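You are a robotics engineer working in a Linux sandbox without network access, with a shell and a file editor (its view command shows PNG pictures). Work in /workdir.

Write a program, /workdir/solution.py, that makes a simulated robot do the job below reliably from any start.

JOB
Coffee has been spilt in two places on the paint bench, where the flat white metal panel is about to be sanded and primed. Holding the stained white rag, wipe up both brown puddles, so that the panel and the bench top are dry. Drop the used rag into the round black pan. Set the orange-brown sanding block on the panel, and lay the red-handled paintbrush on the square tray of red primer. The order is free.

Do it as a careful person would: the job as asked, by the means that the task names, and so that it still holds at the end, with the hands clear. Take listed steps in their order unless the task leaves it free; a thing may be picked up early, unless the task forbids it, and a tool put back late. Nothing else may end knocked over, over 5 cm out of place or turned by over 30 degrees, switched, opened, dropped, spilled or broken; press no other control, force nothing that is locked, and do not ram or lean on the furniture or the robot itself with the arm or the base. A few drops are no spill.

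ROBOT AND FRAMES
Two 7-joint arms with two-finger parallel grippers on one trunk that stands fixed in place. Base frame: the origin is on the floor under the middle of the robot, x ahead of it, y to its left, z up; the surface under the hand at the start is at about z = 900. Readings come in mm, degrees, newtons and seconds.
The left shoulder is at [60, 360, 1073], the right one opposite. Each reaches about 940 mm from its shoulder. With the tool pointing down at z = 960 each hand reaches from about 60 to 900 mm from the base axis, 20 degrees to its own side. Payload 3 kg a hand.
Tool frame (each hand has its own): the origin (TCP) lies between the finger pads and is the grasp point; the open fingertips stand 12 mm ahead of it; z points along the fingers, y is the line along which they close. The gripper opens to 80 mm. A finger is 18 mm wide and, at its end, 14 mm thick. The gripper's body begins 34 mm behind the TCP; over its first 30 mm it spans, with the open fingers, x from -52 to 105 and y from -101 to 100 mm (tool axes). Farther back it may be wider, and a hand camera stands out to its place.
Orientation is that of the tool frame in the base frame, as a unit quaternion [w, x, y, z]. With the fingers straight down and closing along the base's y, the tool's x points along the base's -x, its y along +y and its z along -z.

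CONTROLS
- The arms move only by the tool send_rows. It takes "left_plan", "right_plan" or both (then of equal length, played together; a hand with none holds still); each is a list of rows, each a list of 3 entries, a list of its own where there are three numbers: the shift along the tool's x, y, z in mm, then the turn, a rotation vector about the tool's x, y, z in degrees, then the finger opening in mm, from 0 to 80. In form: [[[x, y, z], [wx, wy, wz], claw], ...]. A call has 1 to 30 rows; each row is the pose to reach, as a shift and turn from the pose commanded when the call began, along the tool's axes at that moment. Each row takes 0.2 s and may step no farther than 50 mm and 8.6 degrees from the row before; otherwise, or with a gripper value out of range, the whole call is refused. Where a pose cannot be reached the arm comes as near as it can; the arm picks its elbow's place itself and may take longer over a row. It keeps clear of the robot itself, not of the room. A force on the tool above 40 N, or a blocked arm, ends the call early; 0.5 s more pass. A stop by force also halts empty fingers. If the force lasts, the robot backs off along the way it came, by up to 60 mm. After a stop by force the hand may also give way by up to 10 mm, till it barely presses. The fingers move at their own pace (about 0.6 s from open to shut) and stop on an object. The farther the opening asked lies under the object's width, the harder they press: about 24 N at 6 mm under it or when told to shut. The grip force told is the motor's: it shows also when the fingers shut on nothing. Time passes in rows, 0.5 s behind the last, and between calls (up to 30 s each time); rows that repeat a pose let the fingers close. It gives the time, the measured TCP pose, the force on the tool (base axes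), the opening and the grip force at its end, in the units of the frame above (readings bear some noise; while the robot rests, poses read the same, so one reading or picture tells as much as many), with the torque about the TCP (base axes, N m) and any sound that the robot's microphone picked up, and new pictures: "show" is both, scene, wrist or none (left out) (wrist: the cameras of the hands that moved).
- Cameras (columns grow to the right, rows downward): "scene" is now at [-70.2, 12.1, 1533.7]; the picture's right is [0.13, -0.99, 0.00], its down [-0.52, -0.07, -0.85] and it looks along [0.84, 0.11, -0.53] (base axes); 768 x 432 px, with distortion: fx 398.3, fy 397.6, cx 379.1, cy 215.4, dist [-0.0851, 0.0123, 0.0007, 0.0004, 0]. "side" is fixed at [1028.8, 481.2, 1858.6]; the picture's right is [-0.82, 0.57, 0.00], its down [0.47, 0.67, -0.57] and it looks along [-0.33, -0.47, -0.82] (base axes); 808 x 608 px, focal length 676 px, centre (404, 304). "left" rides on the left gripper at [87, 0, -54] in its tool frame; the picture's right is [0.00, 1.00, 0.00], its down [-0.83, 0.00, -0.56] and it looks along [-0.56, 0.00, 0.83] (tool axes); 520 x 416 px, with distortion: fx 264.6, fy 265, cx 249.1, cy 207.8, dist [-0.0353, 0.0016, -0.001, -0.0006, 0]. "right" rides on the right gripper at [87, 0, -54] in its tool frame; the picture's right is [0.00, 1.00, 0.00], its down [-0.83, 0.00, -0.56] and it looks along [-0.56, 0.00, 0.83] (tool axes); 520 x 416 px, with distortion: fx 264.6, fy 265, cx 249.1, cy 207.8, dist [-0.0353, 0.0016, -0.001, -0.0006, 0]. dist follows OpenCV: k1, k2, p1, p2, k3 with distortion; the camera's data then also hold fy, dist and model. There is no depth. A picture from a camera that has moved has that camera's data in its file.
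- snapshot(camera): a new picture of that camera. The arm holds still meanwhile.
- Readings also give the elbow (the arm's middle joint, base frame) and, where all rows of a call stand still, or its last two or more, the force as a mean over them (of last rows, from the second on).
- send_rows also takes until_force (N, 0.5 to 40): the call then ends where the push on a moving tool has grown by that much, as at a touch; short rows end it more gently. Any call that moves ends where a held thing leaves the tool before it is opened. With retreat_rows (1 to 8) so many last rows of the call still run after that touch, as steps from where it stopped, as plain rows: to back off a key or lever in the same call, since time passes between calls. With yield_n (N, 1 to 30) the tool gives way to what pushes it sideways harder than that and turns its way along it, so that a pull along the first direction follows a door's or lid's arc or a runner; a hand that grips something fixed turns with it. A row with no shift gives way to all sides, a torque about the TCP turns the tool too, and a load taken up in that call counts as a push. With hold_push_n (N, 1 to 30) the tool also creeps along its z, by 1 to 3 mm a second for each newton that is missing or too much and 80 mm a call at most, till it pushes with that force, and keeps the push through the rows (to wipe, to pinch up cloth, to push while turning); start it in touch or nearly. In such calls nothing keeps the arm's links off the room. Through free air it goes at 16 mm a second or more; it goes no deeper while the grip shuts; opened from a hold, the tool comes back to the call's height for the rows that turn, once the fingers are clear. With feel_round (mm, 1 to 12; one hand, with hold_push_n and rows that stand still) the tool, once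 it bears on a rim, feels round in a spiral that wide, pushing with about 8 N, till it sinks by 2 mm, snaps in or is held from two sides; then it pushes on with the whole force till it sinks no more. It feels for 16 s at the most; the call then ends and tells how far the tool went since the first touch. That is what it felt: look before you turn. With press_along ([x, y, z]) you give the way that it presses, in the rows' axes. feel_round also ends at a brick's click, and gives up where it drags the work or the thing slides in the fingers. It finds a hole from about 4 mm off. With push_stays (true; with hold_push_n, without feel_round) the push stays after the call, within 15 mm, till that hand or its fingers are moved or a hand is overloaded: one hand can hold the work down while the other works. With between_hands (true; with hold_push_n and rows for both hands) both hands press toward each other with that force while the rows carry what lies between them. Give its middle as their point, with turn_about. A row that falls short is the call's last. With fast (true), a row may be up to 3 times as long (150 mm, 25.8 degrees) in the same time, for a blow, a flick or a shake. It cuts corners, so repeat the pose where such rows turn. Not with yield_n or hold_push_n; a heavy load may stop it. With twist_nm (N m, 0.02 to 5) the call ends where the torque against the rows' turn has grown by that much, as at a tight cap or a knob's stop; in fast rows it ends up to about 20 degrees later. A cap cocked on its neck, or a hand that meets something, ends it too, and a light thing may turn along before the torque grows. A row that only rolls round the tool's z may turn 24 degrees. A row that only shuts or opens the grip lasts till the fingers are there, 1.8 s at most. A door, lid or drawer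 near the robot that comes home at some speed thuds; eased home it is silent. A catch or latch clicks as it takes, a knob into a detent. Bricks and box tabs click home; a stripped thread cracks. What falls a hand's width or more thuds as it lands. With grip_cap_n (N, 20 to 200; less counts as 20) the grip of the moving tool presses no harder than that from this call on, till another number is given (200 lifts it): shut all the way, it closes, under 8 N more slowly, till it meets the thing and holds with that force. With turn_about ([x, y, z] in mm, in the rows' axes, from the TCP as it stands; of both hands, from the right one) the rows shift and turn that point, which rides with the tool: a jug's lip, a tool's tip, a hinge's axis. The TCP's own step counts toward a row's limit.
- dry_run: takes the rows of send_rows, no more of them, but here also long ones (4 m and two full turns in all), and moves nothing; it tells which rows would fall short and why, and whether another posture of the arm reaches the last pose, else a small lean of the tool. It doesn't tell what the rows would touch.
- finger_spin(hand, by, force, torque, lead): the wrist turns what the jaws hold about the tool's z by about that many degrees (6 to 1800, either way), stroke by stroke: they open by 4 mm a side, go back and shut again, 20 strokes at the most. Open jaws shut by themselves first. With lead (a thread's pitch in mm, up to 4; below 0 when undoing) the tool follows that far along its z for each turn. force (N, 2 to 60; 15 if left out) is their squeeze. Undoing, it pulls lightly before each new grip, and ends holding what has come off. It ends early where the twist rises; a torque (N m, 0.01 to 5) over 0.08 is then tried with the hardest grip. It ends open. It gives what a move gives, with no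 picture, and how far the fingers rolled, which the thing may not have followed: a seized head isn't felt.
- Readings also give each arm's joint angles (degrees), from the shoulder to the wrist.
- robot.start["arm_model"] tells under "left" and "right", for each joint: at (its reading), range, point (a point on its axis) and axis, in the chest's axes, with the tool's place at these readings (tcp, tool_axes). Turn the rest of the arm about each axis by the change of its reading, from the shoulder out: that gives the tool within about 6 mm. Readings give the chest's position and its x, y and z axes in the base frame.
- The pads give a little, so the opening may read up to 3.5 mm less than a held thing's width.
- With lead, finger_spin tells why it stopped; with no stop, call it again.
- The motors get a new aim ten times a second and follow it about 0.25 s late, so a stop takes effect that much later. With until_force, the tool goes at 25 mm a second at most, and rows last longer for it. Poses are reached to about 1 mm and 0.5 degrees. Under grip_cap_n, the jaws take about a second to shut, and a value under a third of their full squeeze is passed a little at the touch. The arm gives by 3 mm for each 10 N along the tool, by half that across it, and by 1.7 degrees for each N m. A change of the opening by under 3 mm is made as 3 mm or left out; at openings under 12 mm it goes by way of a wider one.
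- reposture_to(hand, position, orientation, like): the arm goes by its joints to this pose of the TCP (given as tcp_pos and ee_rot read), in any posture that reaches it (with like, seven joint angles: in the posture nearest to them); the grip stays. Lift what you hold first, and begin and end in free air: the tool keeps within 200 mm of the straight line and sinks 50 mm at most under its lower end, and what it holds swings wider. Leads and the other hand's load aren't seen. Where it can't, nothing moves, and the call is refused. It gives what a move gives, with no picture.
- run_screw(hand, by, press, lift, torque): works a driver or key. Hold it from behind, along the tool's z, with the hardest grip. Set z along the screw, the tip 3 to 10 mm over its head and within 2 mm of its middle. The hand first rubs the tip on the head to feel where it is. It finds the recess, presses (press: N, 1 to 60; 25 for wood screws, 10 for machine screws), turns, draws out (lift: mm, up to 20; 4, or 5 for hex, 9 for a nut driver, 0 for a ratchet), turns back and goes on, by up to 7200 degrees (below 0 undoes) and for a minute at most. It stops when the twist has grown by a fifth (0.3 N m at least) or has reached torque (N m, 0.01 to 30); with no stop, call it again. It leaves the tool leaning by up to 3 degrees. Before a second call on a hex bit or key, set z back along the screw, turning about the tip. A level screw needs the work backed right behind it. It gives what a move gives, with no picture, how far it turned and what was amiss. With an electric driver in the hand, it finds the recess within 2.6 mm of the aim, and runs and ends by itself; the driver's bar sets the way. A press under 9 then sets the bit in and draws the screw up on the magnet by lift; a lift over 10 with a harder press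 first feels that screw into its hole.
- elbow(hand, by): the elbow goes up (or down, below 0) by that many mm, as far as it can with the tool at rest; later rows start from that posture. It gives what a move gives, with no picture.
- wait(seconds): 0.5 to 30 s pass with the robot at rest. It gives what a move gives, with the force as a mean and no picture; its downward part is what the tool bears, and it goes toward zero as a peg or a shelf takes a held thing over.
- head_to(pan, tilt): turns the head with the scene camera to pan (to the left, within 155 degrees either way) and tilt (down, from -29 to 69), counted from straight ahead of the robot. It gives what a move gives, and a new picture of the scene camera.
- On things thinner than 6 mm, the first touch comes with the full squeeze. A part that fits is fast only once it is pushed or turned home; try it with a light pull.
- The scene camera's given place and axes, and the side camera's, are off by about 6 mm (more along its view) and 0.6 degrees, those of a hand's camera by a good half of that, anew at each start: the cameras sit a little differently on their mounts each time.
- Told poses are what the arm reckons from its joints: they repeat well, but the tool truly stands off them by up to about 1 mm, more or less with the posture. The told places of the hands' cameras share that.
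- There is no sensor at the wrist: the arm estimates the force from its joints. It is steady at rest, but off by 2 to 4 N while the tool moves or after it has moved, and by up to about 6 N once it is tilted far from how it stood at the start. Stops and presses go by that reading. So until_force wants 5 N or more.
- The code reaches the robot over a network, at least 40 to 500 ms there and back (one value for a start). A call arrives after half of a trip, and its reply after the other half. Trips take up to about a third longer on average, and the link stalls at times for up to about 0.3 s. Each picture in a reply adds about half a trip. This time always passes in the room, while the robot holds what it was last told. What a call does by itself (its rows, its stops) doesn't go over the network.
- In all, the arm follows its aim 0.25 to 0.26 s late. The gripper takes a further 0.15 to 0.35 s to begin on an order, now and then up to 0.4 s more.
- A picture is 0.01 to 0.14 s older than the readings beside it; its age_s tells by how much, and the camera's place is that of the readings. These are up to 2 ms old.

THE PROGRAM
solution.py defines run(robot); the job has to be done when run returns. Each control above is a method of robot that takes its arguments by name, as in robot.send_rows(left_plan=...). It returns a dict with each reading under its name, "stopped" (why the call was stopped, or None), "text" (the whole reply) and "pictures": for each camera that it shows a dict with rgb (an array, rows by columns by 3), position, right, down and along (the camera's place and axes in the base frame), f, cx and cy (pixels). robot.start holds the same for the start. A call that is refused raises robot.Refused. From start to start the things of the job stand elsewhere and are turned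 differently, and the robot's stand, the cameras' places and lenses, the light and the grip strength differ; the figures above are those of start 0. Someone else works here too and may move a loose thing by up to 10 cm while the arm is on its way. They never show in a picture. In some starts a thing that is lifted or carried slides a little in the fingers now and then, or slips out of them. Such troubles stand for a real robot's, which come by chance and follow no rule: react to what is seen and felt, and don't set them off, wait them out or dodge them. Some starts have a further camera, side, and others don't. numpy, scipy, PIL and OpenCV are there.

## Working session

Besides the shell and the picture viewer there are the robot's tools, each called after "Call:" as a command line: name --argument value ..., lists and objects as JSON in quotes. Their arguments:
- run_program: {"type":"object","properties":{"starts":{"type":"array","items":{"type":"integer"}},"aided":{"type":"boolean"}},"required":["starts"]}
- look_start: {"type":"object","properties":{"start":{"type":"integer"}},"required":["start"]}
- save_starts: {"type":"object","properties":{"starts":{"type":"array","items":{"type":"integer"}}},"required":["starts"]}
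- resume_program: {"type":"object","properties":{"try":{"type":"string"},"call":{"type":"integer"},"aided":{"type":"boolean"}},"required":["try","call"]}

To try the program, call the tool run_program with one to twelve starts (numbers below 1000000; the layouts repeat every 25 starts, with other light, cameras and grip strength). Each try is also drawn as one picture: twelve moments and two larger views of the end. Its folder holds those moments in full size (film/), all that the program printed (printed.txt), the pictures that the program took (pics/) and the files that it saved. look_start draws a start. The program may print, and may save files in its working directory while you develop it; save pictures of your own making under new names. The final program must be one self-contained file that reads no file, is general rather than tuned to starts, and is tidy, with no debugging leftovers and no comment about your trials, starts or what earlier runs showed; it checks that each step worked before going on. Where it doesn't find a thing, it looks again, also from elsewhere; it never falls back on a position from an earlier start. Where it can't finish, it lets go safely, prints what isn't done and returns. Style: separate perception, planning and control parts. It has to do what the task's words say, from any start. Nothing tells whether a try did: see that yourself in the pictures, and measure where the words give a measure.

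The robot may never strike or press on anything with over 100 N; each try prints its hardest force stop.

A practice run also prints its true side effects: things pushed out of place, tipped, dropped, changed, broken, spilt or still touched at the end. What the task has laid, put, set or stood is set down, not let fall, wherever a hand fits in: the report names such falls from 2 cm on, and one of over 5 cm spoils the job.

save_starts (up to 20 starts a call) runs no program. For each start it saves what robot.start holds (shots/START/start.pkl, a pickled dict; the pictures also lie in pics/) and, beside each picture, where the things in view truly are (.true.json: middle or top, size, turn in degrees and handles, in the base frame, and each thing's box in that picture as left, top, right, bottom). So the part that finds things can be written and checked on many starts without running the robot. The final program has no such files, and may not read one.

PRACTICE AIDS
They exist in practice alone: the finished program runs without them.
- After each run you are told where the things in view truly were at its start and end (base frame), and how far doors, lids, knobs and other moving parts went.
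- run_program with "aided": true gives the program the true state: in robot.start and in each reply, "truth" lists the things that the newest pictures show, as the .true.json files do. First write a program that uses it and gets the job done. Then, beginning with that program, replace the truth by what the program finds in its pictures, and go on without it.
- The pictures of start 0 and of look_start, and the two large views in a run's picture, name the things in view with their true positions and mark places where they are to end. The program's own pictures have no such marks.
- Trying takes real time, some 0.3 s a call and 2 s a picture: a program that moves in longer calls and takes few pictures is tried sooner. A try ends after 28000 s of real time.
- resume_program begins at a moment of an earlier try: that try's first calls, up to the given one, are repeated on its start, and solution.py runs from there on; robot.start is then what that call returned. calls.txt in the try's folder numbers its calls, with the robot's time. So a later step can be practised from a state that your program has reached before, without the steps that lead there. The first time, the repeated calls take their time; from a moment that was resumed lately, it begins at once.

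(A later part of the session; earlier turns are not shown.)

View /workdir/scratch/m.png

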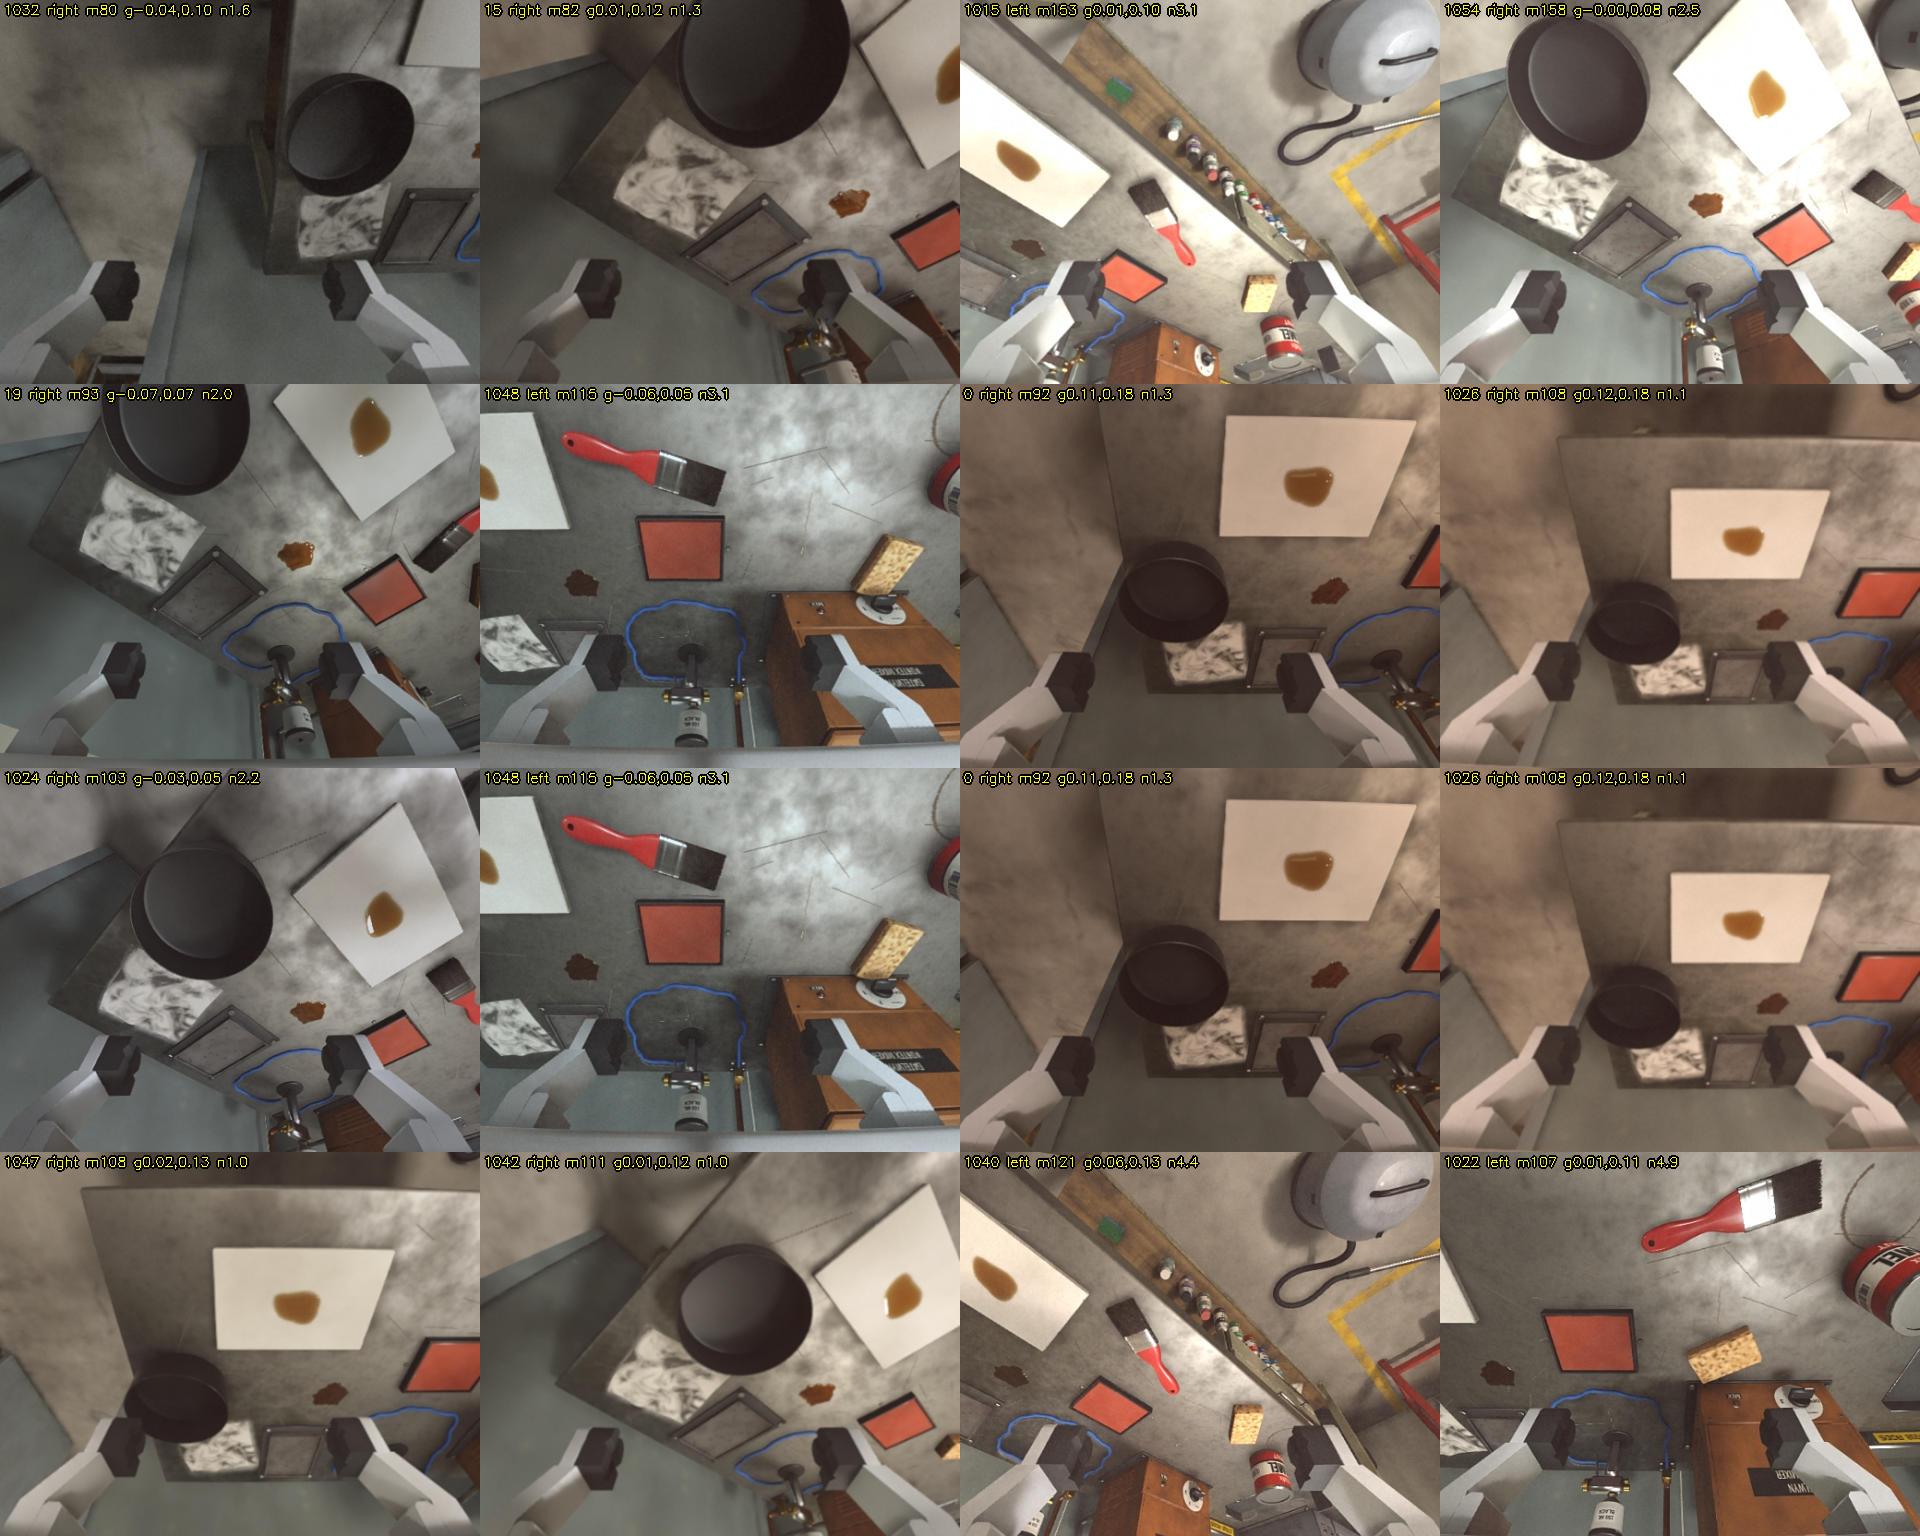

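```bash
cd /workdir && wc -l src/*.py && cat src/b_view.py
```

```text
   278 src/a_geometry.py
   422 src/b_find.py
    59 src/b_stub.py
   137 src/b_view.py
   483 src/c_planning.py
   140 src/d_control.py
    67 src/dev.py
   464 src/e_job.py
   229 src/e_job_stub.py
    28 src/exp1.py
    23 src/exp2.py
    27 src/exp3.py
    24 src/exp4.py
    15 src/exp5.py
    47 src/exp6.py
    19 src/exp7.py
    19 src/exp8.py
    52 src/explib.py
  2533 total


# ======================================================================================
# Perception
# ======================================================================================

@dataclass(frozen=True)
class OwnHand:
    """Where a hand, its arm and its load are, so that pictures can be read round them."""
    position: np.ndarray
    axes: np.ndarray
    opening: float
    shoulder: np.ndarray
    elbow: np.ndarray
    load: Thing = None

    def solids(self):
        """Convex solids, each as its corners."""
        boxes = [box_points(box) for box in list(HAND_BOXES) + finger_boxes(self.opening)]
        solids = [self.position + (box + 3 * np.sign(box - box.mean(0))) @ self.axes.T for box in boxes]
        ball = np.vstack([at_height(ring(math.sqrt(1 - z * z), 8), z) for z in (-0.8, 0, 0.8)])
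        hub, flange = (self.position - depth * self.axes[:, 2] for depth in (215, 140))
        for a, b, radius in ((self.shoulder, self.elbow, 85), (self.elbow, hub, 85), (hub, flange, 60)):
            solids += [centre + radius * ball for centre in np.linspace(a, b, 8)]
        return solids + ([self._load_solid()] if self.load else [])

    def _load_solid(self):
        load = self.load
        if not load.shape.round:
            return load.corners(4)
        return np.vstack([at_height(load.xy + ring(radius, 10), z)
                          for radius, z in ((28, load.top), (48, load.top - 40), (42, load.base))])


def ramp(value, low, high):
    return np.clip((value - low) / (high - low), 0, 1)


def band(value, low, high, soft):
    return np.minimum(ramp(value, low - soft, low), ramp(value, high + soft, high))


def grey_point(chroma):
    """The commonest tint near to neutral: the colour of grey things in this light."""
    centre = np.array([0.05, 0.07])
    for width in (0.15, 0.1, 0.07, 0.07):
        weight = np.exp(-((chroma - centre) ** 2).sum(1) / (2 * width ** 2))
        centre = weight @ chroma / (weight.sum() + 1e-9)
    return centre


class View:
    """One picture, as layers of colour evidence that can be sampled at points in the room."""
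    SHADOW_TINT = np.array([6, 0, 2.5], np.float32)

    def __init__(self, picture, own_hands):
        self.position = np.array(picture["position"], float)
        self.axes = np.array([picture["right"], picture["down"], picture["along"]], float)
        self.focal = np.array([picture["f"], picture.get("fy", picture["f"])])
        self.centre = np.array([picture["cx"], picture["cy"]])
        self.distortion = picture.get("dist", np.zeros(5))
        self.layers = self._layers(picture["rgb"])
        hidden = self.covered(solid for hand in own_hands for solid in hand.solids())
        for layer in self.layers.values():
            layer[hidden] = np.nan

    def _layers(self, rgb):
        smooth = cv2.GaussianBlur(rgb.astype(np.float32), (0, 0), 0.7)
        logs = np.log(smooth - self.SHADOW_TINT + 10)
        chroma = logs[..., :2] - logs[..., 1:]
        chroma -= grey_point(chroma[::4, ::4].reshape(-1, 2)).astype(np.float32)
        hue, strength = bearing(chroma), np.linalg.norm(chroma, axis=-1)
        return {"light": logs.mean(-1) - math.log(128),
                "red": strength * band(hue, -12, 19, 8),
                "orange": strength * band(hue, 28, 48, 7),
                "yellow": strength * band(hue, 54, 66, 8),
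                "brown": strength * band(hue, 28, 66, 8)}

    def without(self, solids, layer):
        """The same view, with one layer blanked where the solids show."""
        rest = copy.copy(self)
        rest.layers = {**self.layers, layer: np.where(self.covered(solids), np.float32(np.nan), self.layers[layer])}
        return rest

    def pixels(self, points):
        """Where points (..., 3) show in the picture; far outside it if they are not before the lens."""
        seen = (points - self.position) @ self.axes.T
        depth = np.maximum(seen[..., 2], 1.0)
        x, y = seen[..., 0] / depth, seen[..., 1] / depth
        k1, k2, p1, p2, k3 = self.distortion
        r2 = np.minimum(x * x + y * y, 3.0)
        gain = 1 + r2 * (k1 + r2 * (k2 + r2 * k3))
        bent = np.stack([x * gain + 2 * p1 * x * y + p2 * (r2 + 2 * x * x),
                         y * gain + 2 * p2 * x * y + p1 * (r2 + 2 * y * y)], -1)
        return np.clip(bent * self.focal + self.centre, -9000, 9000)

    def covered(self, solids):
        """The pixels in which convex solids show."""
        mask = np.zeros(self.layers["light"].shape, np.uint8)
        for corners in solids:
            ahead = corners[(corners - self.position) @ self.axes[2] > 25]
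            if len(ahead) >= 3:
                cv2.fillConvexPoly(mask, cv2.convexHull(np.rint(self.pixels(ahead)).astype(np.int32)), 1)
        return mask.astype(bool)

    def sample(self, layer, points):
        """A layer's values at points (rows, columns, 3); NaN where they are out of sight."""
        image = self.layers[layer] if isinstance(layer, str) else layer.astype(np.float32)
        return cv2.remap(image, self.pixels(points).astype(np.float32), None, cv2.INTER_LINEAR,
                         borderMode=cv2.BORDER_CONSTANT, borderValue=math.nan)

    def grain(self, xy):
        """About how many millimetres of the bench near xy a pixel spans."""
        ray = at_height(xy, BENCH_Z) - self.position
        return float(ray @ ray / max(abs(ray[2]), 50) / self.focal[0])


class HandCamera:
    """Corrects where a hand's camera sits sideways, by the open fingers that mirror each other in its pictures."""
    FINGER_ROWS, FINGER_DEPTH = slice(270, 400), 100.0

    def __init__(self):
        self.edges = []
        self.error = 0.0

    def learn(self, picture):
        grey = cv2.GaussianBlur(np.log(picture["rgb"].mean(-1) + 8), (0, 0), 1.2)[self.FINGER_ROWS]
        self.edges.append([cv2.Sobel(grey, -1, 1, 0), cv2.Sobel(grey, -1, 0, 1)])
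        across, down = np.clip(np.median(self.edges, axis=0), -0.6, 0.6)
        left = np.arange(60, 230)
        sums = round(2 * picture["cx"]) + np.arange(-44, 45)
        symmetry = [(down[:, left] * down[:, total - left] - across[:, left] * across[:, total - left]).sum()
                    for total in sums]
        self.error = (sums[np.argmax(symmetry)] / 2 - picture["cx"]) * self.FINGER_DEPTH / picture["f"]

    def corrected(self, picture):
        return dict(picture, position=np.array(picture["position"]) - self.error * np.array(picture["right"]))
```

```bash
cd /workdir && cat src/a_geometry.py
```

```text
"""Wipe up two coffee puddles, bin the rag, and put the paintbrush and the sanding block in place.

Parts: geometry (shared), perception (pictures to things), planning (things to hand poses),
control (hand poses to robot calls) and the job (steps, checks and retries).
Lengths are in mm, angles in degrees and forces in newtons, all in the base frame.
"""
import copy
import itertools
import math
from dataclasses import dataclass, replace

import cv2
import numpy as np
from scipy import ndimage
from scipy.spatial import ConvexHull
from scipy.spatial.transform import Rotation

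SIDES = ("left", "right")
BENCH_Z = 900.0
OPEN = 80.0


class Trouble(Exception):
    """A step did not go as planned."""


# ======================================================================================
# Geometry
# ======================================================================================

@dataclass(frozen=True)
class Shape:
    """An upright box or cylinder; `extras` are further boxes (length, width, z from, z to)."""
    name: str
    length: float
    width: float
    height: float
    round: bool = False
    extras: tuple = ()

    @property
    def radius(self):
        return (self.length if self.round else math.hypot(self.length, self.width)) / 2

    def outline(self, grow=0.0):
        if self.round:
            return ring(self.length / 2 + grow, 24)
        half = np.array([self.length, self.width]) / 2 + grow
        return half * [[1, 1], [-1, 1], [-1, -1], [1, -1]]


RAG = Shape("rag", 176, 176, 4)
HEAP = Shape("rag", 110, 110, 25, round=True)
PAN = Shape("pan", 180, 180, 60, round=True)
PANEL = Shape("panel", 240, 160, 12)
TRAY = Shape("tray", 140, 120, 16)
BLOCK = Shape("sanding block", 110, 62, 30)
BRUSH = Shape("paintbrush", 220, 51, 17)
CAN = Shape("paint can", 90, 90, 100, round=True, extras=((100, 100, 0, 108),))
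MIXER = Shape("paint mixer", 232, 232, 260, extras=((288, 160, 25, 88), (160, 288, 25, 88), (248, 248, 0, 310)))
FIXTURES = (MIXER, CAN)
LOW_THINGS = (PANEL, TRAY)


@dataclass(frozen=True)
class Thing:
    """A shape at a place: the middle of its underside and the heading of its long axis."""
    shape: Shape
    xy: np.ndarray
    yaw: float = 0.0
    base: float = BENCH_Z

    @property
    def top(self):
        return self.base + self.shape.height

    def to_world(self, local):
        return self.xy + turned(local, self.yaw)

    def to_local(self, xy):
        return turned(np.asarray(xy) - self.xy, -self.yaw)

    def outline(self, grow=0.0):
        return self.to_world(self.shape.outline(grow))

    def corners(self, grow=0.0):
        outline = self.outline(grow)
        return np.vstack([at_height(outline, self.base - grow), at_height(outline, self.top + grow)])

    def distance(self, points):
        """Signed distance from points (..., 3) to the thing."""
        return solid_distance(self.shape, self.to_local(points[..., :2]), points[..., 2] - self.base)

    def margin(self, xy):
        """How far points (..., 2) lie inside the footprint."""
        return -flat_distance(self.to_local(xy), self.shape.length, self.shape.width, self.shape.round)


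@dataclass(frozen=True)
class Puddle:
    centre: np.ndarray
    radius: float


def flat_distance(xy, length, width, is_round):
    if is_round:
        return np.linalg.norm(xy, axis=-1) - length / 2
    dx, dy = np.abs(xy[..., 0]) - length / 2, np.abs(xy[..., 1]) - width / 2
    return np.hypot(np.maximum(dx, 0), np.maximum(dy, 0)) + np.minimum(np.maximum(dx, dy), 0)


def solid_distance(shape, xy, z):
    nearest = np.inf
    for length, width, low, high in ((shape.length, shape.width, 0, shape.height),) + shape.extras:
        flat, upright = flat_distance(xy, length, width, shape.round), np.maximum(z - high, low - z)
        outside = np.hypot(np.maximum(flat, 0), np.maximum(upright, 0))
        nearest = np.minimum(nearest, outside + np.minimum(np.maximum(flat, upright), 0))
    return nearest


def heading(degrees):
    angle = np.radians(degrees)
    return np.stack([np.cos(angle), np.sin(angle)], -1)


def bearing(xy):
    return np.degrees(np.arctan2(xy[..., 1], xy[..., 0]))


def turned(xy, degrees):
    xy, angle = np.asarray(xy, float), np.radians(degrees)
    cos, sin = np.cos(angle), np.sin(angle)
    return np.stack([cos * xy[..., 0] - sin * xy[..., 1], sin * xy[..., 0] + cos * xy[..., 1]], -1)


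def wrapped(degrees, period=360.0):
    return (degrees + period / 2) % period - period / 2


def ring(radius, count):
    return radius * heading(np.arange(count) * 360.0 / count)


def unit(vectors):
    return vectors / np.maximum(np.linalg.norm(vectors, axis=-1, keepdims=True), 1e-9)


def apart(a, b):
    return float(np.linalg.norm(np.asarray(a) - b))


def at_height(xy, z):
    xy = np.asarray(xy, float)
    return np.concatenate([xy, np.broadcast_to(z, xy.shape[:-1])[..., None]], -1)


def combinations(*choices):
    """Every combination of the choices, as one array per choice."""
    return [grid.ravel().astype(float) for grid in np.meshgrid(*choices, indexing="ij")]


def lattice(x_range, y_range, columns, rows):
    return np.column_stack(combinations(np.linspace(*x_range, columns), np.linspace(*y_range, rows)))


def rim_of(corners, spacing):
    """Points along a counter-clockwise polygon, and their outward normals."""
    points, normals = [], []
    for a, b in zip(corners, np.roll(corners, -1, 0)):
        count = max(1, round(apart(a, b) / spacing))
        points.extend(a + np.outer(np.arange(0.5, count) / count, b - a))
        normals.extend([turned(unit(b - a), -90)] * count)
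    return np.array(points), np.array(normals)


# A hand pose is [x, y, z, yaw, lean x, lean y]: the tool points down, is turned by yaw (not
# wrapped, so that it follows the last joint), and then leans its fingers toward (lean x, lean y).
TOOL_DOWN = np.diag([-1.0, 1.0, -1.0])


def make_poses(position, yaw, lean):
    return np.column_stack([position, yaw, lean])


def tool_axes(poses):
    """Rotation matrices (..., 3, 3) of hand poses (..., 6)."""
    flat = np.asarray(poses, float).reshape(-1, 6)
    zero = np.zeros(len(flat))
    lean = Rotation.from_rotvec(np.column_stack([flat[:, 5], -flat[:, 4], zero]), degrees=True)
    turn = Rotation.from_rotvec(np.column_stack([zero, zero, flat[:, 3]]), degrees=True)
    return ((lean * turn).as_matrix() @ TOOL_DOWN).reshape(np.shape(poses)[:-1] + (3, 3))


def pose_from_axes(position, axes):
    fingers = axes[:, 2]
    lean = unit(fingers[:2]) * math.degrees(math.acos(np.clip(-fingers[2], -1, 1)))
    level = TOOL_DOWN @ tool_axes([0, 0, 0, 0, *lean]).T @ axes @ TOOL_DOWN
    return np.array([*position, bearing(level[:2, 0]), *lean])


def shifted(poses, offset):
    moved = np.array(poses, float)
    moved[..., :3] += offset
    return moved


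def raised(poses, height):
    return shifted(poses, [0, 0, height])


def backed_off(poses, distance):
    return shifted(poses, -distance * tool_axes(poses)[..., 2])


# The hand as boxes in its tool frame: (x range, y range, z range).
HAND_BOXES = (((-21, 21), (-101, 101), (-108, -34)),
              ((74, 110), (-16, 16), (-82, -47)),
              ((21, 80), (-6, 6), (-100, -68)),
              ((-52, -30), (-18, 18), (-84, -44)))
CAMERA_AT = np.array([87.0, 0.0, -54.0])
CAMERA_AXES = np.array([[0, 1, 0], [-0.826, 0, -0.563], [-0.563, 0, 0.826]])


def finger_boxes(opening):
    inner = opening / 2
    return [((-9, 9), (sign * (inner + near), sign * (inner + far)), depth)
            for sign in (-1, 1) for near, far, depth in ((0, 14, (-8, 12)), (7, 27, (-34, -8)))]


def box_points(box, spacing=math.inf):
    """Points along the edges of a box."""
    axes = [np.linspace(low, high, max(1, math.ceil(abs(high - low) / spacing)) + 1) for low, high in box]
    points = np.array(list(itertools.product(*axes)))
    on_face = sum(np.isin(points[:, i], box[i]).astype(int) for i in range(3))
    return points[on_face >= 2]


def finger_points(opening):
    return np.vstack([box_points(box) for box in finger_boxes(opening)])


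def placed(points, poses, axes):
    """Points (k, 3) of the tool frame in the base frame, for each of n poses."""
    return poses[:, None, :3] + np.einsum("nij,kj->nki", axes, points)


def tip_drop(poses, opening):
    """How far the lowest corner of the fingers lies under the tool's origin."""
    return -(tool_axes(poses)[..., 2, :] @ finger_points(opening).T).min(-1)


@dataclass(frozen=True)
class Load:
    """What a hand holds: its shape, and where the tool sits on it."""
    shape: Shape
    height: float
    along: float = 0.0
    tilt: float = 0.0
    flip: float = 0.0
    hangs: bool = False

    def place(self, poses):
        """Middle, heading and underside of the load for hand poses (..., 6)."""
        yaw = poses[..., 3] - self.flip
        return poses[..., :2] - self.along * heading(yaw), yaw, poses[..., 2] - self.height

    def thing(self, pose):
        xy, yaw, base = self.place(pose)
        return Thing(self.shape, xy, float(yaw), float(base))


def holding_poses(xy, yaw, base, height, along, tilt, flip):
    """Hand poses that hold a level thing `along` its long axis, tilted about the closing line."""
    yaw, base, height, along, tilt, flip = np.broadcast_arrays(
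        np.atleast_1d(yaw), base, height, along, tilt, flip)
    axis = heading(yaw)
    return make_poses(at_height(xy + along[:, None] * axis, base + height), yaw + flip, tilt[:, None] * axis)
```

```bash
cd /workdir && cat src/b_find.py
```

```text
class Probe:
    """Samples a view round many trial places (x, y, yaw) of one shape; `gap` is how far beside an edge."""

    def __init__(self, view, places, base, gap):
        self.view, self.base, self.gap = view, base, gap
        self.xy, self.yaw = places[:, None, :2], places[:, None, 2]

    def at(self, layer, local, height):
        return self.view.sample(layer, at_height(self.xy + turned(local, self.yaw), self.base + height))

    def step(self, layer, rim, low, high):
        """Inside minus outside, across the outline that a rim with walls from low to high shows."""
        points, normals = (turned(part, self.yaw) for part in rim)
        points = points + self.xy
        height = self.base + np.where(((self.view.position[:2] - points) * normals).sum(-1) > 0, low, high)
        inner, outer = (self.view.sample(layer, at_height(points + side * self.gap * normals, height))
                        for side in (-1, 1))
        return inner - outer

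    def flanks(self, layer, outline, heights):
        """Inside minus outside, across the upright edges that bound a body on the left and on the right."""
        corners = self.xy + turned(outline, self.yaw)
        sight = unit(self.xy - self.view.position[:2])
        angle = bearing(turned(corners - self.view.position[:2], -bearing(sight)))
        steps = []
        for side, index in ((1, angle.argmax(1)), (-1, angle.argmin(1))):
            corner = np.repeat(corners[np.arange(len(corners)), index][:, None], len(heights), 1)
            outward = side * self.gap * turned(sight, 90)
            inner, outer = (self.view.sample(layer, at_height(corner + way * outward, self.base + np.array(heights)))
                            for way in (-1, 1))
            steps.append(inner - outer)
        return np.hstack(steps)

    def mottle(self, points, height, spacing):
        """How much the light differs between neighbouring points."""
        here = self.at("light", points, height)
        return sum(np.abs(here - self.at("light", points + shift, height)) for shift in spacing * np.eye(2)) / 2


def share(values, least_seen=0.6):
    """The mean of each row's values that are in sight; a row counts for less the more of it is hidden."""
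    seen, count = np.isfinite(values).sum(-1), values.shape[-1]
    return np.nansum(values, -1) / np.maximum(seen + 0.15 * (count - seen), least_seen * count)


def mirrored(profile):
    """The counter-clockwise outline of a body with these (x, half width) along its axis."""
    profile = np.array(profile, float)
    return np.vstack([profile * [1, -1], profile[::-1]])


def bright(light):
    return ramp(light, 0.0, 0.25)


def dark(light):
    return ramp(light, -0.3, -0.6)


def panel_match(probe):
    face = np.vstack([lattice(span, (-62, 50), 3, 5) for span in ((-105, -62), (52, 95))])
    edge = share(np.tanh(probe.step("light", rim_of(PANEL.outline(), 18), PANEL.height, PANEL.height) / 0.2))
    plain = ramp(probe.mottle(face, PANEL.height, 12), 0.09, 0.03)
    return 0.6 * edge + 0.4 * share(plain * bright(probe.at("light", face, PANEL.height)))


def rag_match(probe):
    face = lattice((-72, 58), (-72, 58), 7, 7)
    edge = share(np.tanh(probe.step("light", rim_of(RAG.outline(), 14), 2, 2) / 0.2))
    blotched = ramp(share(np.minimum(probe.mottle(face, 2, 14), 0.3)), 0.05, 0.1)
    grey = share(ramp(probe.at("brown", face, 2) + probe.at("red", face, 2), 0.3, 0.15))
    return (0.6 * edge + 0.4 * share(bright(probe.at("light", face, 2))) * blotched) * ramp(grey, 0.3, 0.9)


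def pan_match(probe):
    rim = rim_of(ring(PAN.radius, 36), 30)
    edge = share(np.tanh(-probe.step("light", rim, 0, PAN.height) / 0.25))
    walls = np.hstack([probe.at("light", ring(PAN.radius - 4, 18), height) for height in (15, 45)])
    return 0.65 * edge + 0.35 * share(dark(walls))


def tray_match(probe):
    rim = rim_of(TRAY.outline(-7), 12)
    red, light = (np.tanh(probe.step(layer, rim, 14, 14) / 0.25) for layer in ("red", "light"))
    fill = share(ramp(probe.at("red", lattice((-54, 54), (-44, 44), 6, 5), 14), 0.12, 0.35))
    return 0.6 * share(np.maximum(red, light * ramp(fill, 0.1, 0.4)[:, None])) + 0.4 * fill


def block_match(probe):
    rim, face = rim_of(BLOCK.outline(), 9), lattice((-46, 46), (-22, 22), 6, 4)
    body = share(np.tanh(probe.step("brown", rim, 0, BLOCK.height) / 0.15))
    top = share(np.tanh(np.fmax(probe.step("yellow", rim, 20, BLOCK.height) / 0.15,
                                probe.step("light", rim, BLOCK.height, BLOCK.height) / 0.4)))
    fill = sum(share(ramp(probe.at(layer, face, BLOCK.height), 0.1, 0.2)) for layer in ("yellow", "brown")) / 2
    return 0.4 * body + 0.25 * top + 0.35 * fill


HANDLE_PROFILE = ((-110, 5), (-100, 12), (-85, 15.5), (-65, 14.5), (-45, 11.5), (-30, 10),
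                  (-20, 12.5), (-5, 19), (11, 23))
BRISTLE_PROFILE = ((50, 24), (108, 25))


def clean_brush_match(probe):
    handle = share(np.tanh(probe.step("red", rim_of(mirrored(HANDLE_PROFILE), 9), 8, 10) / 0.25))
    bristles = share(np.tanh(-probe.step("light", rim_of(mirrored(BRISTLE_PROFILE), 12), 5, 13) / 0.25), 0.4)
    red = share(ramp(probe.at("red", lattice((-98, 2), (-5, 5), 8, 2), 14), 0.15, 0.45))
    black = share(dark(probe.at("light", lattice((60, 100), (-15, 15), 3, 3), 13)), 0.4)
    return 0.4 * handle + 0.2 * bristles + 0.25 * red + 0.15 * black


def coated_brush_match(probe):
    """Once the brush has lain in the primer it is red at both ends, which is all that shows beside the tray."""
    rim = rim_of(1.025 * mirrored(HANDLE_PROFILE + BRISTLE_PROFILE), 9)
    edge = share(np.tanh(probe.step("red", rim, 8, 12) / 0.25), 0.3)
    ends = [share(ramp(probe.at("red", face, 13), 0.1, 0.3), 0.3)
            for face in (lattice((-104, -50), (-7, 7), 6, 2), lattice((60, 105), (-18, 18), 6, 3))]
    return 0.6 * edge + 0.4 * np.minimum(*ends)


def brush_match(probe):
    return np.maximum(clean_brush_match(probe), coated_brush_match(probe))


def can_match(probe):
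    facing = CAN.radius * heading(np.linspace(-65, 65, 7))
    bands = np.hstack([probe.at("red", facing, height) for height in (8, 18, 82, 90)])
    edge = probe.flanks("red", CAN.outline(), (8, 18, 82, 90))
    lid = probe.at("red", ring(28, 8), CAN.height)
    foot = probe.step("red", (facing, unit(facing)), 2, 2)
    return (0.4 * share(ramp(bands, 0.2, 0.45)) + 0.15 * share(np.tanh(edge / 0.25))
            + 0.2 * share(np.tanh(foot / 0.25)) + 0.25 * share(ramp(lid, 0.3, 0.1)) * share(ramp(bands, 0.1, 0.3)))


def mixer_match(probe):
    outline = MIXER.outline()
    edge = np.hstack([probe.step("orange", rim_of(outline, 24), 10, MIXER.height),
                      probe.flanks("orange", outline, np.linspace(25, 240, 9))])
    body = np.hstack([probe.at("orange", lattice((-90, 90), (-80, 80), 3, 3), height) for height in (40, 130, 220)])
    return 0.6 * share(np.tanh(edge / 0.15), 0.4) + 0.4 * share(ramp(body, 0.1, 0.25), 0.4)


@dataclass(frozen=True)
class Looks:
    """How a shape is told in a picture.

    It stands out in `layer` (lighter if `sign` is 1) between two radii, as its `mimics` do too;
    `match` scores trial places, whose yaws repeat after `period`.
    """
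    layer: str
    sign: int
    radii: tuple
    match: object
    period: float
    enough: float
    mimics: tuple = ()


LOOKS = {
    PANEL: Looks("light", 1, (70, 170), panel_match, 180, 0.62),
    RAG: Looks("light", 1, (70, 140), rag_match, 90, 0.52, (PANEL, PAN)),
    PAN: Looks("light", -1, (75, 125), pan_match, 0, 0.62),
    TRAY: Looks("red", 1, (45, 110), tray_match, 180, 0.6),
    BLOCK: Looks("yellow", 1, (24, 80), block_match, 180, 0.62),
    BRUSH: Looks("red", 1, (10, 45), brush_match, 360, 0.45, (TRAY,)),
    CAN: Looks("red", 1, (35, 90), can_match, 0, 0.6, (TRAY, BRUSH)),
    MIXER: Looks("orange", 1, (90, 260), mixer_match, 90, 0.55),
}
ENOUGH_FOLDS = 0.27


def raster(centre, extent, spacing):
    offsets = np.arange(-extent, extent + 1, spacing)
    return centre + np.stack(np.meshgrid(offsets, offsets), -1)


def local_mean(values, size):
    """The mean of the values that are in sight within a square of `size` cells."""
    seen = np.isfinite(values)
    total, weight = (ndimage.uniform_filter(a, size, mode="constant") for a in (np.where(seen, values, 0.0), 1.0 * seen))
    return total / np.maximum(weight, 0.05)


@dataclass(frozen=True)
class Fit:
    thing: Thing
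    score: float
    grain: float


@dataclass(frozen=True)
class Blot:
    puddle: Puddle
    area: float
    whole: bool
    grain: float

    @property
    def xy(self):
        return self.puddle.centre[:2]


class Fitter:
    """Finds the place at which one shape matches one view best."""

    def __init__(self, view, shape, base):
        self.view, self.shape, self.base, self.looks = view, shape, base, LOOKS[shape]

    def match(self, places, gap):
        if self.shape.round:
            places[:, 2] = bearing(self.view.position[:2] - places[:, :2])
        gap = max(gap, 0.9 * self.view.grain(places[:, :2].mean(0)))
        return self.looks.match(Probe(self.view, places, self.base, gap))

    def hints(self, centre, extent, count):
        """Places at which the shape's layer stands out from what is round it."""
        spacing = np.clip(self.looks.radii[0] / 2, 8, 18)
        xy = raster(centre, extent, spacing)
        values = self.looks.sign * self.view.sample(self.looks.layer, at_height(xy, self.base + 0.6 * self.shape.height))
        inner, outer = (local_mean(values, 1 + round(1.7 * radius / spacing)) for radius in self.looks.radii)
        standout = np.where(np.isfinite(values), inner - outer, -1.0)
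        peaks = (standout == ndimage.maximum_filter(standout, 5)) & (standout > 0.02)
        return xy[peaks][np.argsort(-standout[peaks])[:count]]

    def around(self, xy):
        """The best of a coarse set of places round a hint, and its score."""
        stride = np.clip(self.shape.width / 8, 8, 20)
        along = across = stride * (np.arange(-7, 8) if self.shape is MIXER else np.arange(-3, 4))
        if self.shape is BRUSH:
            along, across = np.arange(-8, 108, 12), stride * np.arange(-1, 2)
        x, y, yaw = combinations(along, across, np.arange(0, max(self.looks.period, 1), 10))
        places = np.column_stack([xy + turned(np.column_stack([x, y]), yaw), yaw])
        scores = self.match(places, 0.9 * stride)
        return places[scores.argmax()], scores.max()

    def refine(self, place):
        """Climb from a place (x, y, yaw) to the best match near it."""
        moves = np.column_stack(combinations((0, -1, 1), (0, -1, 1), (0,) if self.shape.round else (0, -1, 1)))
        blur = 5 if self.shape is RAG else 1.5
        for stride in (8, 4, 2, 1):
            for _ in range(8):
                places = place + moves * stride * [1, 1, math.degrees(1 / self.shape.radius)]
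                best = self.match(places, stride + blur).argmax()
                place = places[best]
                if best == 0:
                    break
        thing = Thing(self.shape, place[:2], float(wrapped(place[2])), self.base)
        return Fit(thing, float(self.match(place[None], 3 + blur)[0]), self.view.grain(thing.xy))

    def adjust(self, thing):
        return self.refine(np.array([*thing.xy, thing.yaw]))

    def candidates(self, centre, extent):
        """The best matches within `extent` of the centre."""
        trials = [self.around(xy) for xy in self.hints(centre, extent, 5 if extent < 300 else 10)]
        return [self.refine(place) for place, _ in sorted(trials, key=lambda trial: -trial[1])[:3]]


class Finder:
    """Finds things and puddles in views, given what the world already holds."""
    WORK_AREA = np.array([600.0, 0.0]), 1250.0
    REACH = 930.0

    def __init__(self, world, shoulders):
        self.world, self.shoulders = world, np.array(shoulders)

    def find(self, views, shape, near=None):
        """The thing as most views agree on it, from the sharpest of them; `near` is where it was last."""
        fits_in = self._heaps if shape is HEAP else self._fits
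        fits = [fit for view in views for fit in fits_in(view, shape, near) if self._surety(fit) > 0]
        if not fits:
            return None

        def agreeing(fit):
            return [other for other in fits if apart(other.thing.xy, fit.thing.xy) < 70]

        winners = max(map(agreeing, fits), key=lambda group: sum(self._surety(fit) ** 2 for fit in group))
        return max(winners, key=lambda fit: self._surety(fit) ** 2 / fit.grain).thing

    def _surety(self, fit):
        shape = fit.thing.shape
        beyond = np.linalg.norm(self.shoulders - fit.thing.xy, axis=1).min() - self.REACH
        enough = ENOUGH_FOLDS if shape is HEAP else LOOKS[shape].enough
        return fit.score - enough - (0 if shape in FIXTURES else max(0, beyond) / 500)

    def _fits(self, view, shape, near):
        """At most one fit for each place; where the thing was last, it is given the benefit of the doubt."""
        view = self._without_mimics(view, shape)
        fitter = Fitter(view, shape, near.base if near else BENCH_Z)
        fits = fitter.candidates(*((near.xy, 120 + shape.radius) if near else self.WORK_AREA))
        if near:
            stayed = fitter.adjust(near)
            fits = [max([stayed] + [fit for fit in fits if fit.score > stayed.score + 0.08], key=lambda fit: fit.score)]
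        distinct = []
        for fit in sorted(fits, key=lambda fit: -fit.score):
            if all(apart(fit.thing.xy, other.thing.xy) > 70 for other in distinct):
                distinct.append(self._settled(view, fit))
        return distinct

    def _settled(self, view, fit):
        """The fit at the height of what lies under it."""
        thing = fit.thing
        base = self.world.floor(thing.xy) if thing.shape in (RAG, BLOCK, BRUSH) else BENCH_Z
        return fit if base == thing.base else Fitter(view, thing.shape, base).adjust(thing)

    def _as_seen(self, view, shapes):
        """The known things of these shapes, each where this view shows it."""
        things = [self.world[shape] for shape in shapes if shape in self.world]
        fits = [Fitter(view, thing.shape, thing.base).adjust(thing) for thing in things]
        return [fit.thing if fit.score > LOOKS[thing.shape].enough else thing for thing, fit in zip(things, fits)]

    def _without_mimics(self, view, shape):
        looks = LOOKS[shape]
        return view.without([thing.corners(2) for thing in self._as_seen(view, looks.mimics)], looks.layer)

    def _without_things(self, view, layer):
        things = self._as_seen(view, (TRAY, PAN, BLOCK, BRUSH, *FIXTURES))
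        return view.without([thing.corners(5) for thing in things], layer)

    # ---- The rag, once it has been handled ----

    def _folds(self, view, xy):
        """How densely light, pale edges run in all directions round each cell of a raster of 4 mm."""
        view = self._without_things(view, "light")
        light, brown, red = (view.sample(layer, at_height(xy, BENCH_Z + 20)) for layer in ("light", "brown", "red"))
        light[ndimage.binary_dilation(brown + red > 0.33, iterations=2) | (self.world.bench_margin(xy) < -50)] = np.nan
        down, across = np.nan_to_num(np.gradient(np.where(np.isfinite(light), local_mean(light, 2), np.nan)))
        edges = ramp(np.hypot(across, down), 0.03, 0.1) * ramp(local_mean(light, 7), -0.65, -0.3)
        directed = edges * np.exp(2j * np.arctan2(down, across))
        every, aligned = (np.abs(ndimage.gaussian_filter(a, 4, mode="constant")) for a in (edges, directed))
        return ndimage.gaussian_filter(every - aligned, 4, mode="constant")

    def _heaps(self, view, shape, near):
        """The rag as a heap, or as a flat square if it has fallen open."""
        xy = raster(near.xy, 220, 4.0) if near else raster(self.world.middle(), 700, 4.0)
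        folds = self._folds(view, xy)
        likely = np.exp(-(np.linalg.norm(xy - near.xy, axis=-1) / 130) ** 2 / 2) if near else 1.0
        peak = np.unravel_index(np.argmax(folds * likely), folds.shape)
        if folds[peak] < ENOUGH_FOLDS:
            return []
        weight = np.maximum(folds - 0.6 * folds[peak], 0) * (np.linalg.norm(xy - xy[peak], axis=-1) < 80)
        middle = np.tensordot(weight, xy) / weight.sum()
        if near and apart(middle, near.xy) < 50:
            middle = (2 * middle + near.xy) / 3
        heap = Thing(shape, middle, 0.0, self.world.floor(middle))
        flat = [fit for fit in self._fits(view, RAG, heap) if fit.score > 0.65 and apart(fit.thing.xy, middle) < 50]
        return flat or [Fit(heap, float(folds[peak]), view.grain(middle))]

    def unchanged(self, earlier, later, thing):
        """Whether a thing lies in the later view as in the earlier: by its outline, or the rag by its pattern."""
        if thing.shape in (BLOCK, BRUSH):
            fit = Fitter(later, thing.shape, thing.base).adjust(thing)
            return fit.score > 0.28 and apart(fit.thing.xy, thing.xy) < 28
        points = at_height(raster(thing.xy, thing.shape.radius, 3.0), (thing.base + thing.top) / 2)
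        lights = [view.sample("light", points) for view in (earlier, later)]
        seen = np.isfinite(lights).all(0)
        patterns = [(local_mean(light, 5) - local_mean(light, 21))[seen] for light in lights]
        return seen.sum() < 400 or unit(patterns[0]) @ unit(patterns[1]) > 0.35

    # ---- Puddles and the pan ----

    def _blots(self, view, centre, extent, height):
        """Brown blots that are darker than the surface at that height."""
        spacing = 3.0 if extent < 300 else 6.0
        view = self._without_things(view, "brown")
        xy = raster(centre, extent, spacing)
        brown, light = (view.sample(layer, at_height(xy, height)) for layer in ("brown", "light"))
        plain = local_mean(np.where(brown < 0.1, light, np.nan), round(130 / spacing))
        labels, count = ndimage.label((brown > 0.12) & (light < plain - 0.08))
        beside_hidden = ndimage.binary_dilation(np.isnan(brown), iterations=2)
        blots = []
        for cells in (labels == label for label in range(1, count + 1)):
            middle = xy[cells].mean(0)
            radius = spacing + np.linalg.norm(xy[cells] - middle, axis=1).max()
            blots.append(Blot(Puddle(at_height(middle, height), radius), cells.sum() * spacing ** 2,
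                              not beside_hidden[cells].any(), view.grain(middle)))
        return blots

    def puddles(self, views):
        """The plainest puddle on the panel, and the plainest on the bench."""
        panel = self.world[PANEL]
        on_panel, on_bench = [], []
        for view in views:
            seen, = self._as_seen(view, [PANEL])
            on_panel += [blot for blot in self._blots(view, panel.xy, 180, panel.top)
                         if seen.margin(blot.xy) > 5]
            on_bench += [blot for blot in self._blots(view, self.world.middle(), 700, BENCH_Z)
                         if seen.margin(blot.xy) < -15 and self.world.bench_margin(blot.xy) > -10]
        found = (self._plainest(blots) for blots in (on_panel, on_bench))
        return [puddle for puddle in found if puddle]

    @staticmethod
    def _plainest(blots):
        blots = [blot for blot in blots if 900 < blot.area < 15000 and blot.area > 1.3 * blot.puddle.radius ** 2]
        groups = [[other for other in blots if apart(other.xy, blot.xy) < 60] for blot in blots]
        winners = max(groups, key=lambda group: sum(blot.area for blot in group), default=None)
        return winners and max(winners, key=lambda blot: blot.area * (1 + blot.whole) / blot.grain).puddle

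    def remains(self, view, puddle):
        """The wet spots at a puddle's place, largest first; None if the view doesn't show all of it."""
        xy, height = puddle.centre[:2], puddle.centre[2]
        disc = np.vstack([xy + ring(radius, 16) for radius in np.linspace(5, puddle.radius + 15, 4)])
        blots = [blot for blot in self._blots(view, xy, 130, height)
                 if blot.area > 25 and apart(blot.xy, xy) < puddle.radius + 40]
        if np.isnan(view.sample("brown", at_height(disc, height)[None])).any() and not any(b.whole for b in blots):
            return None
        return [blot.puddle for blot in sorted(blots, key=lambda blot: -blot.area) if blot.whole or blot.area > 400]

    def holds_rag(self, view, pan):
        """Whether something light with sharp edges breaks the pan's smooth floor, and not its black rim."""
        rim = [view.sample("light", at_height(pan.xy + ring(PAN.radius + off, 90), pan.top)[None])
               for off in (-9, -5, -1, 3)]
        if np.count_nonzero(np.min(rim, axis=0) > -0.5) > 3:
            return False
        xy = raster(pan.xy, PAN.radius, 4.0)
        floor = at_height(xy, pan.base + 4)
        at_rim = floor + (view.position - floor) * (pan.top - pan.base - 4) / (view.position[2] - pan.base - 4)
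        inside = (pan.margin(xy) > 14) & (pan.margin(at_rim[..., :2]) > 12)
        light = np.where(inside, view.sample("light", floor), np.nan)
        rise = light - ndimage.minimum_filter(np.nan_to_num(light, nan=9.0), 5)
        return np.count_nonzero((rise > 0.4) & (light > -0.5)) * 4.0 ** 2 > 800
```

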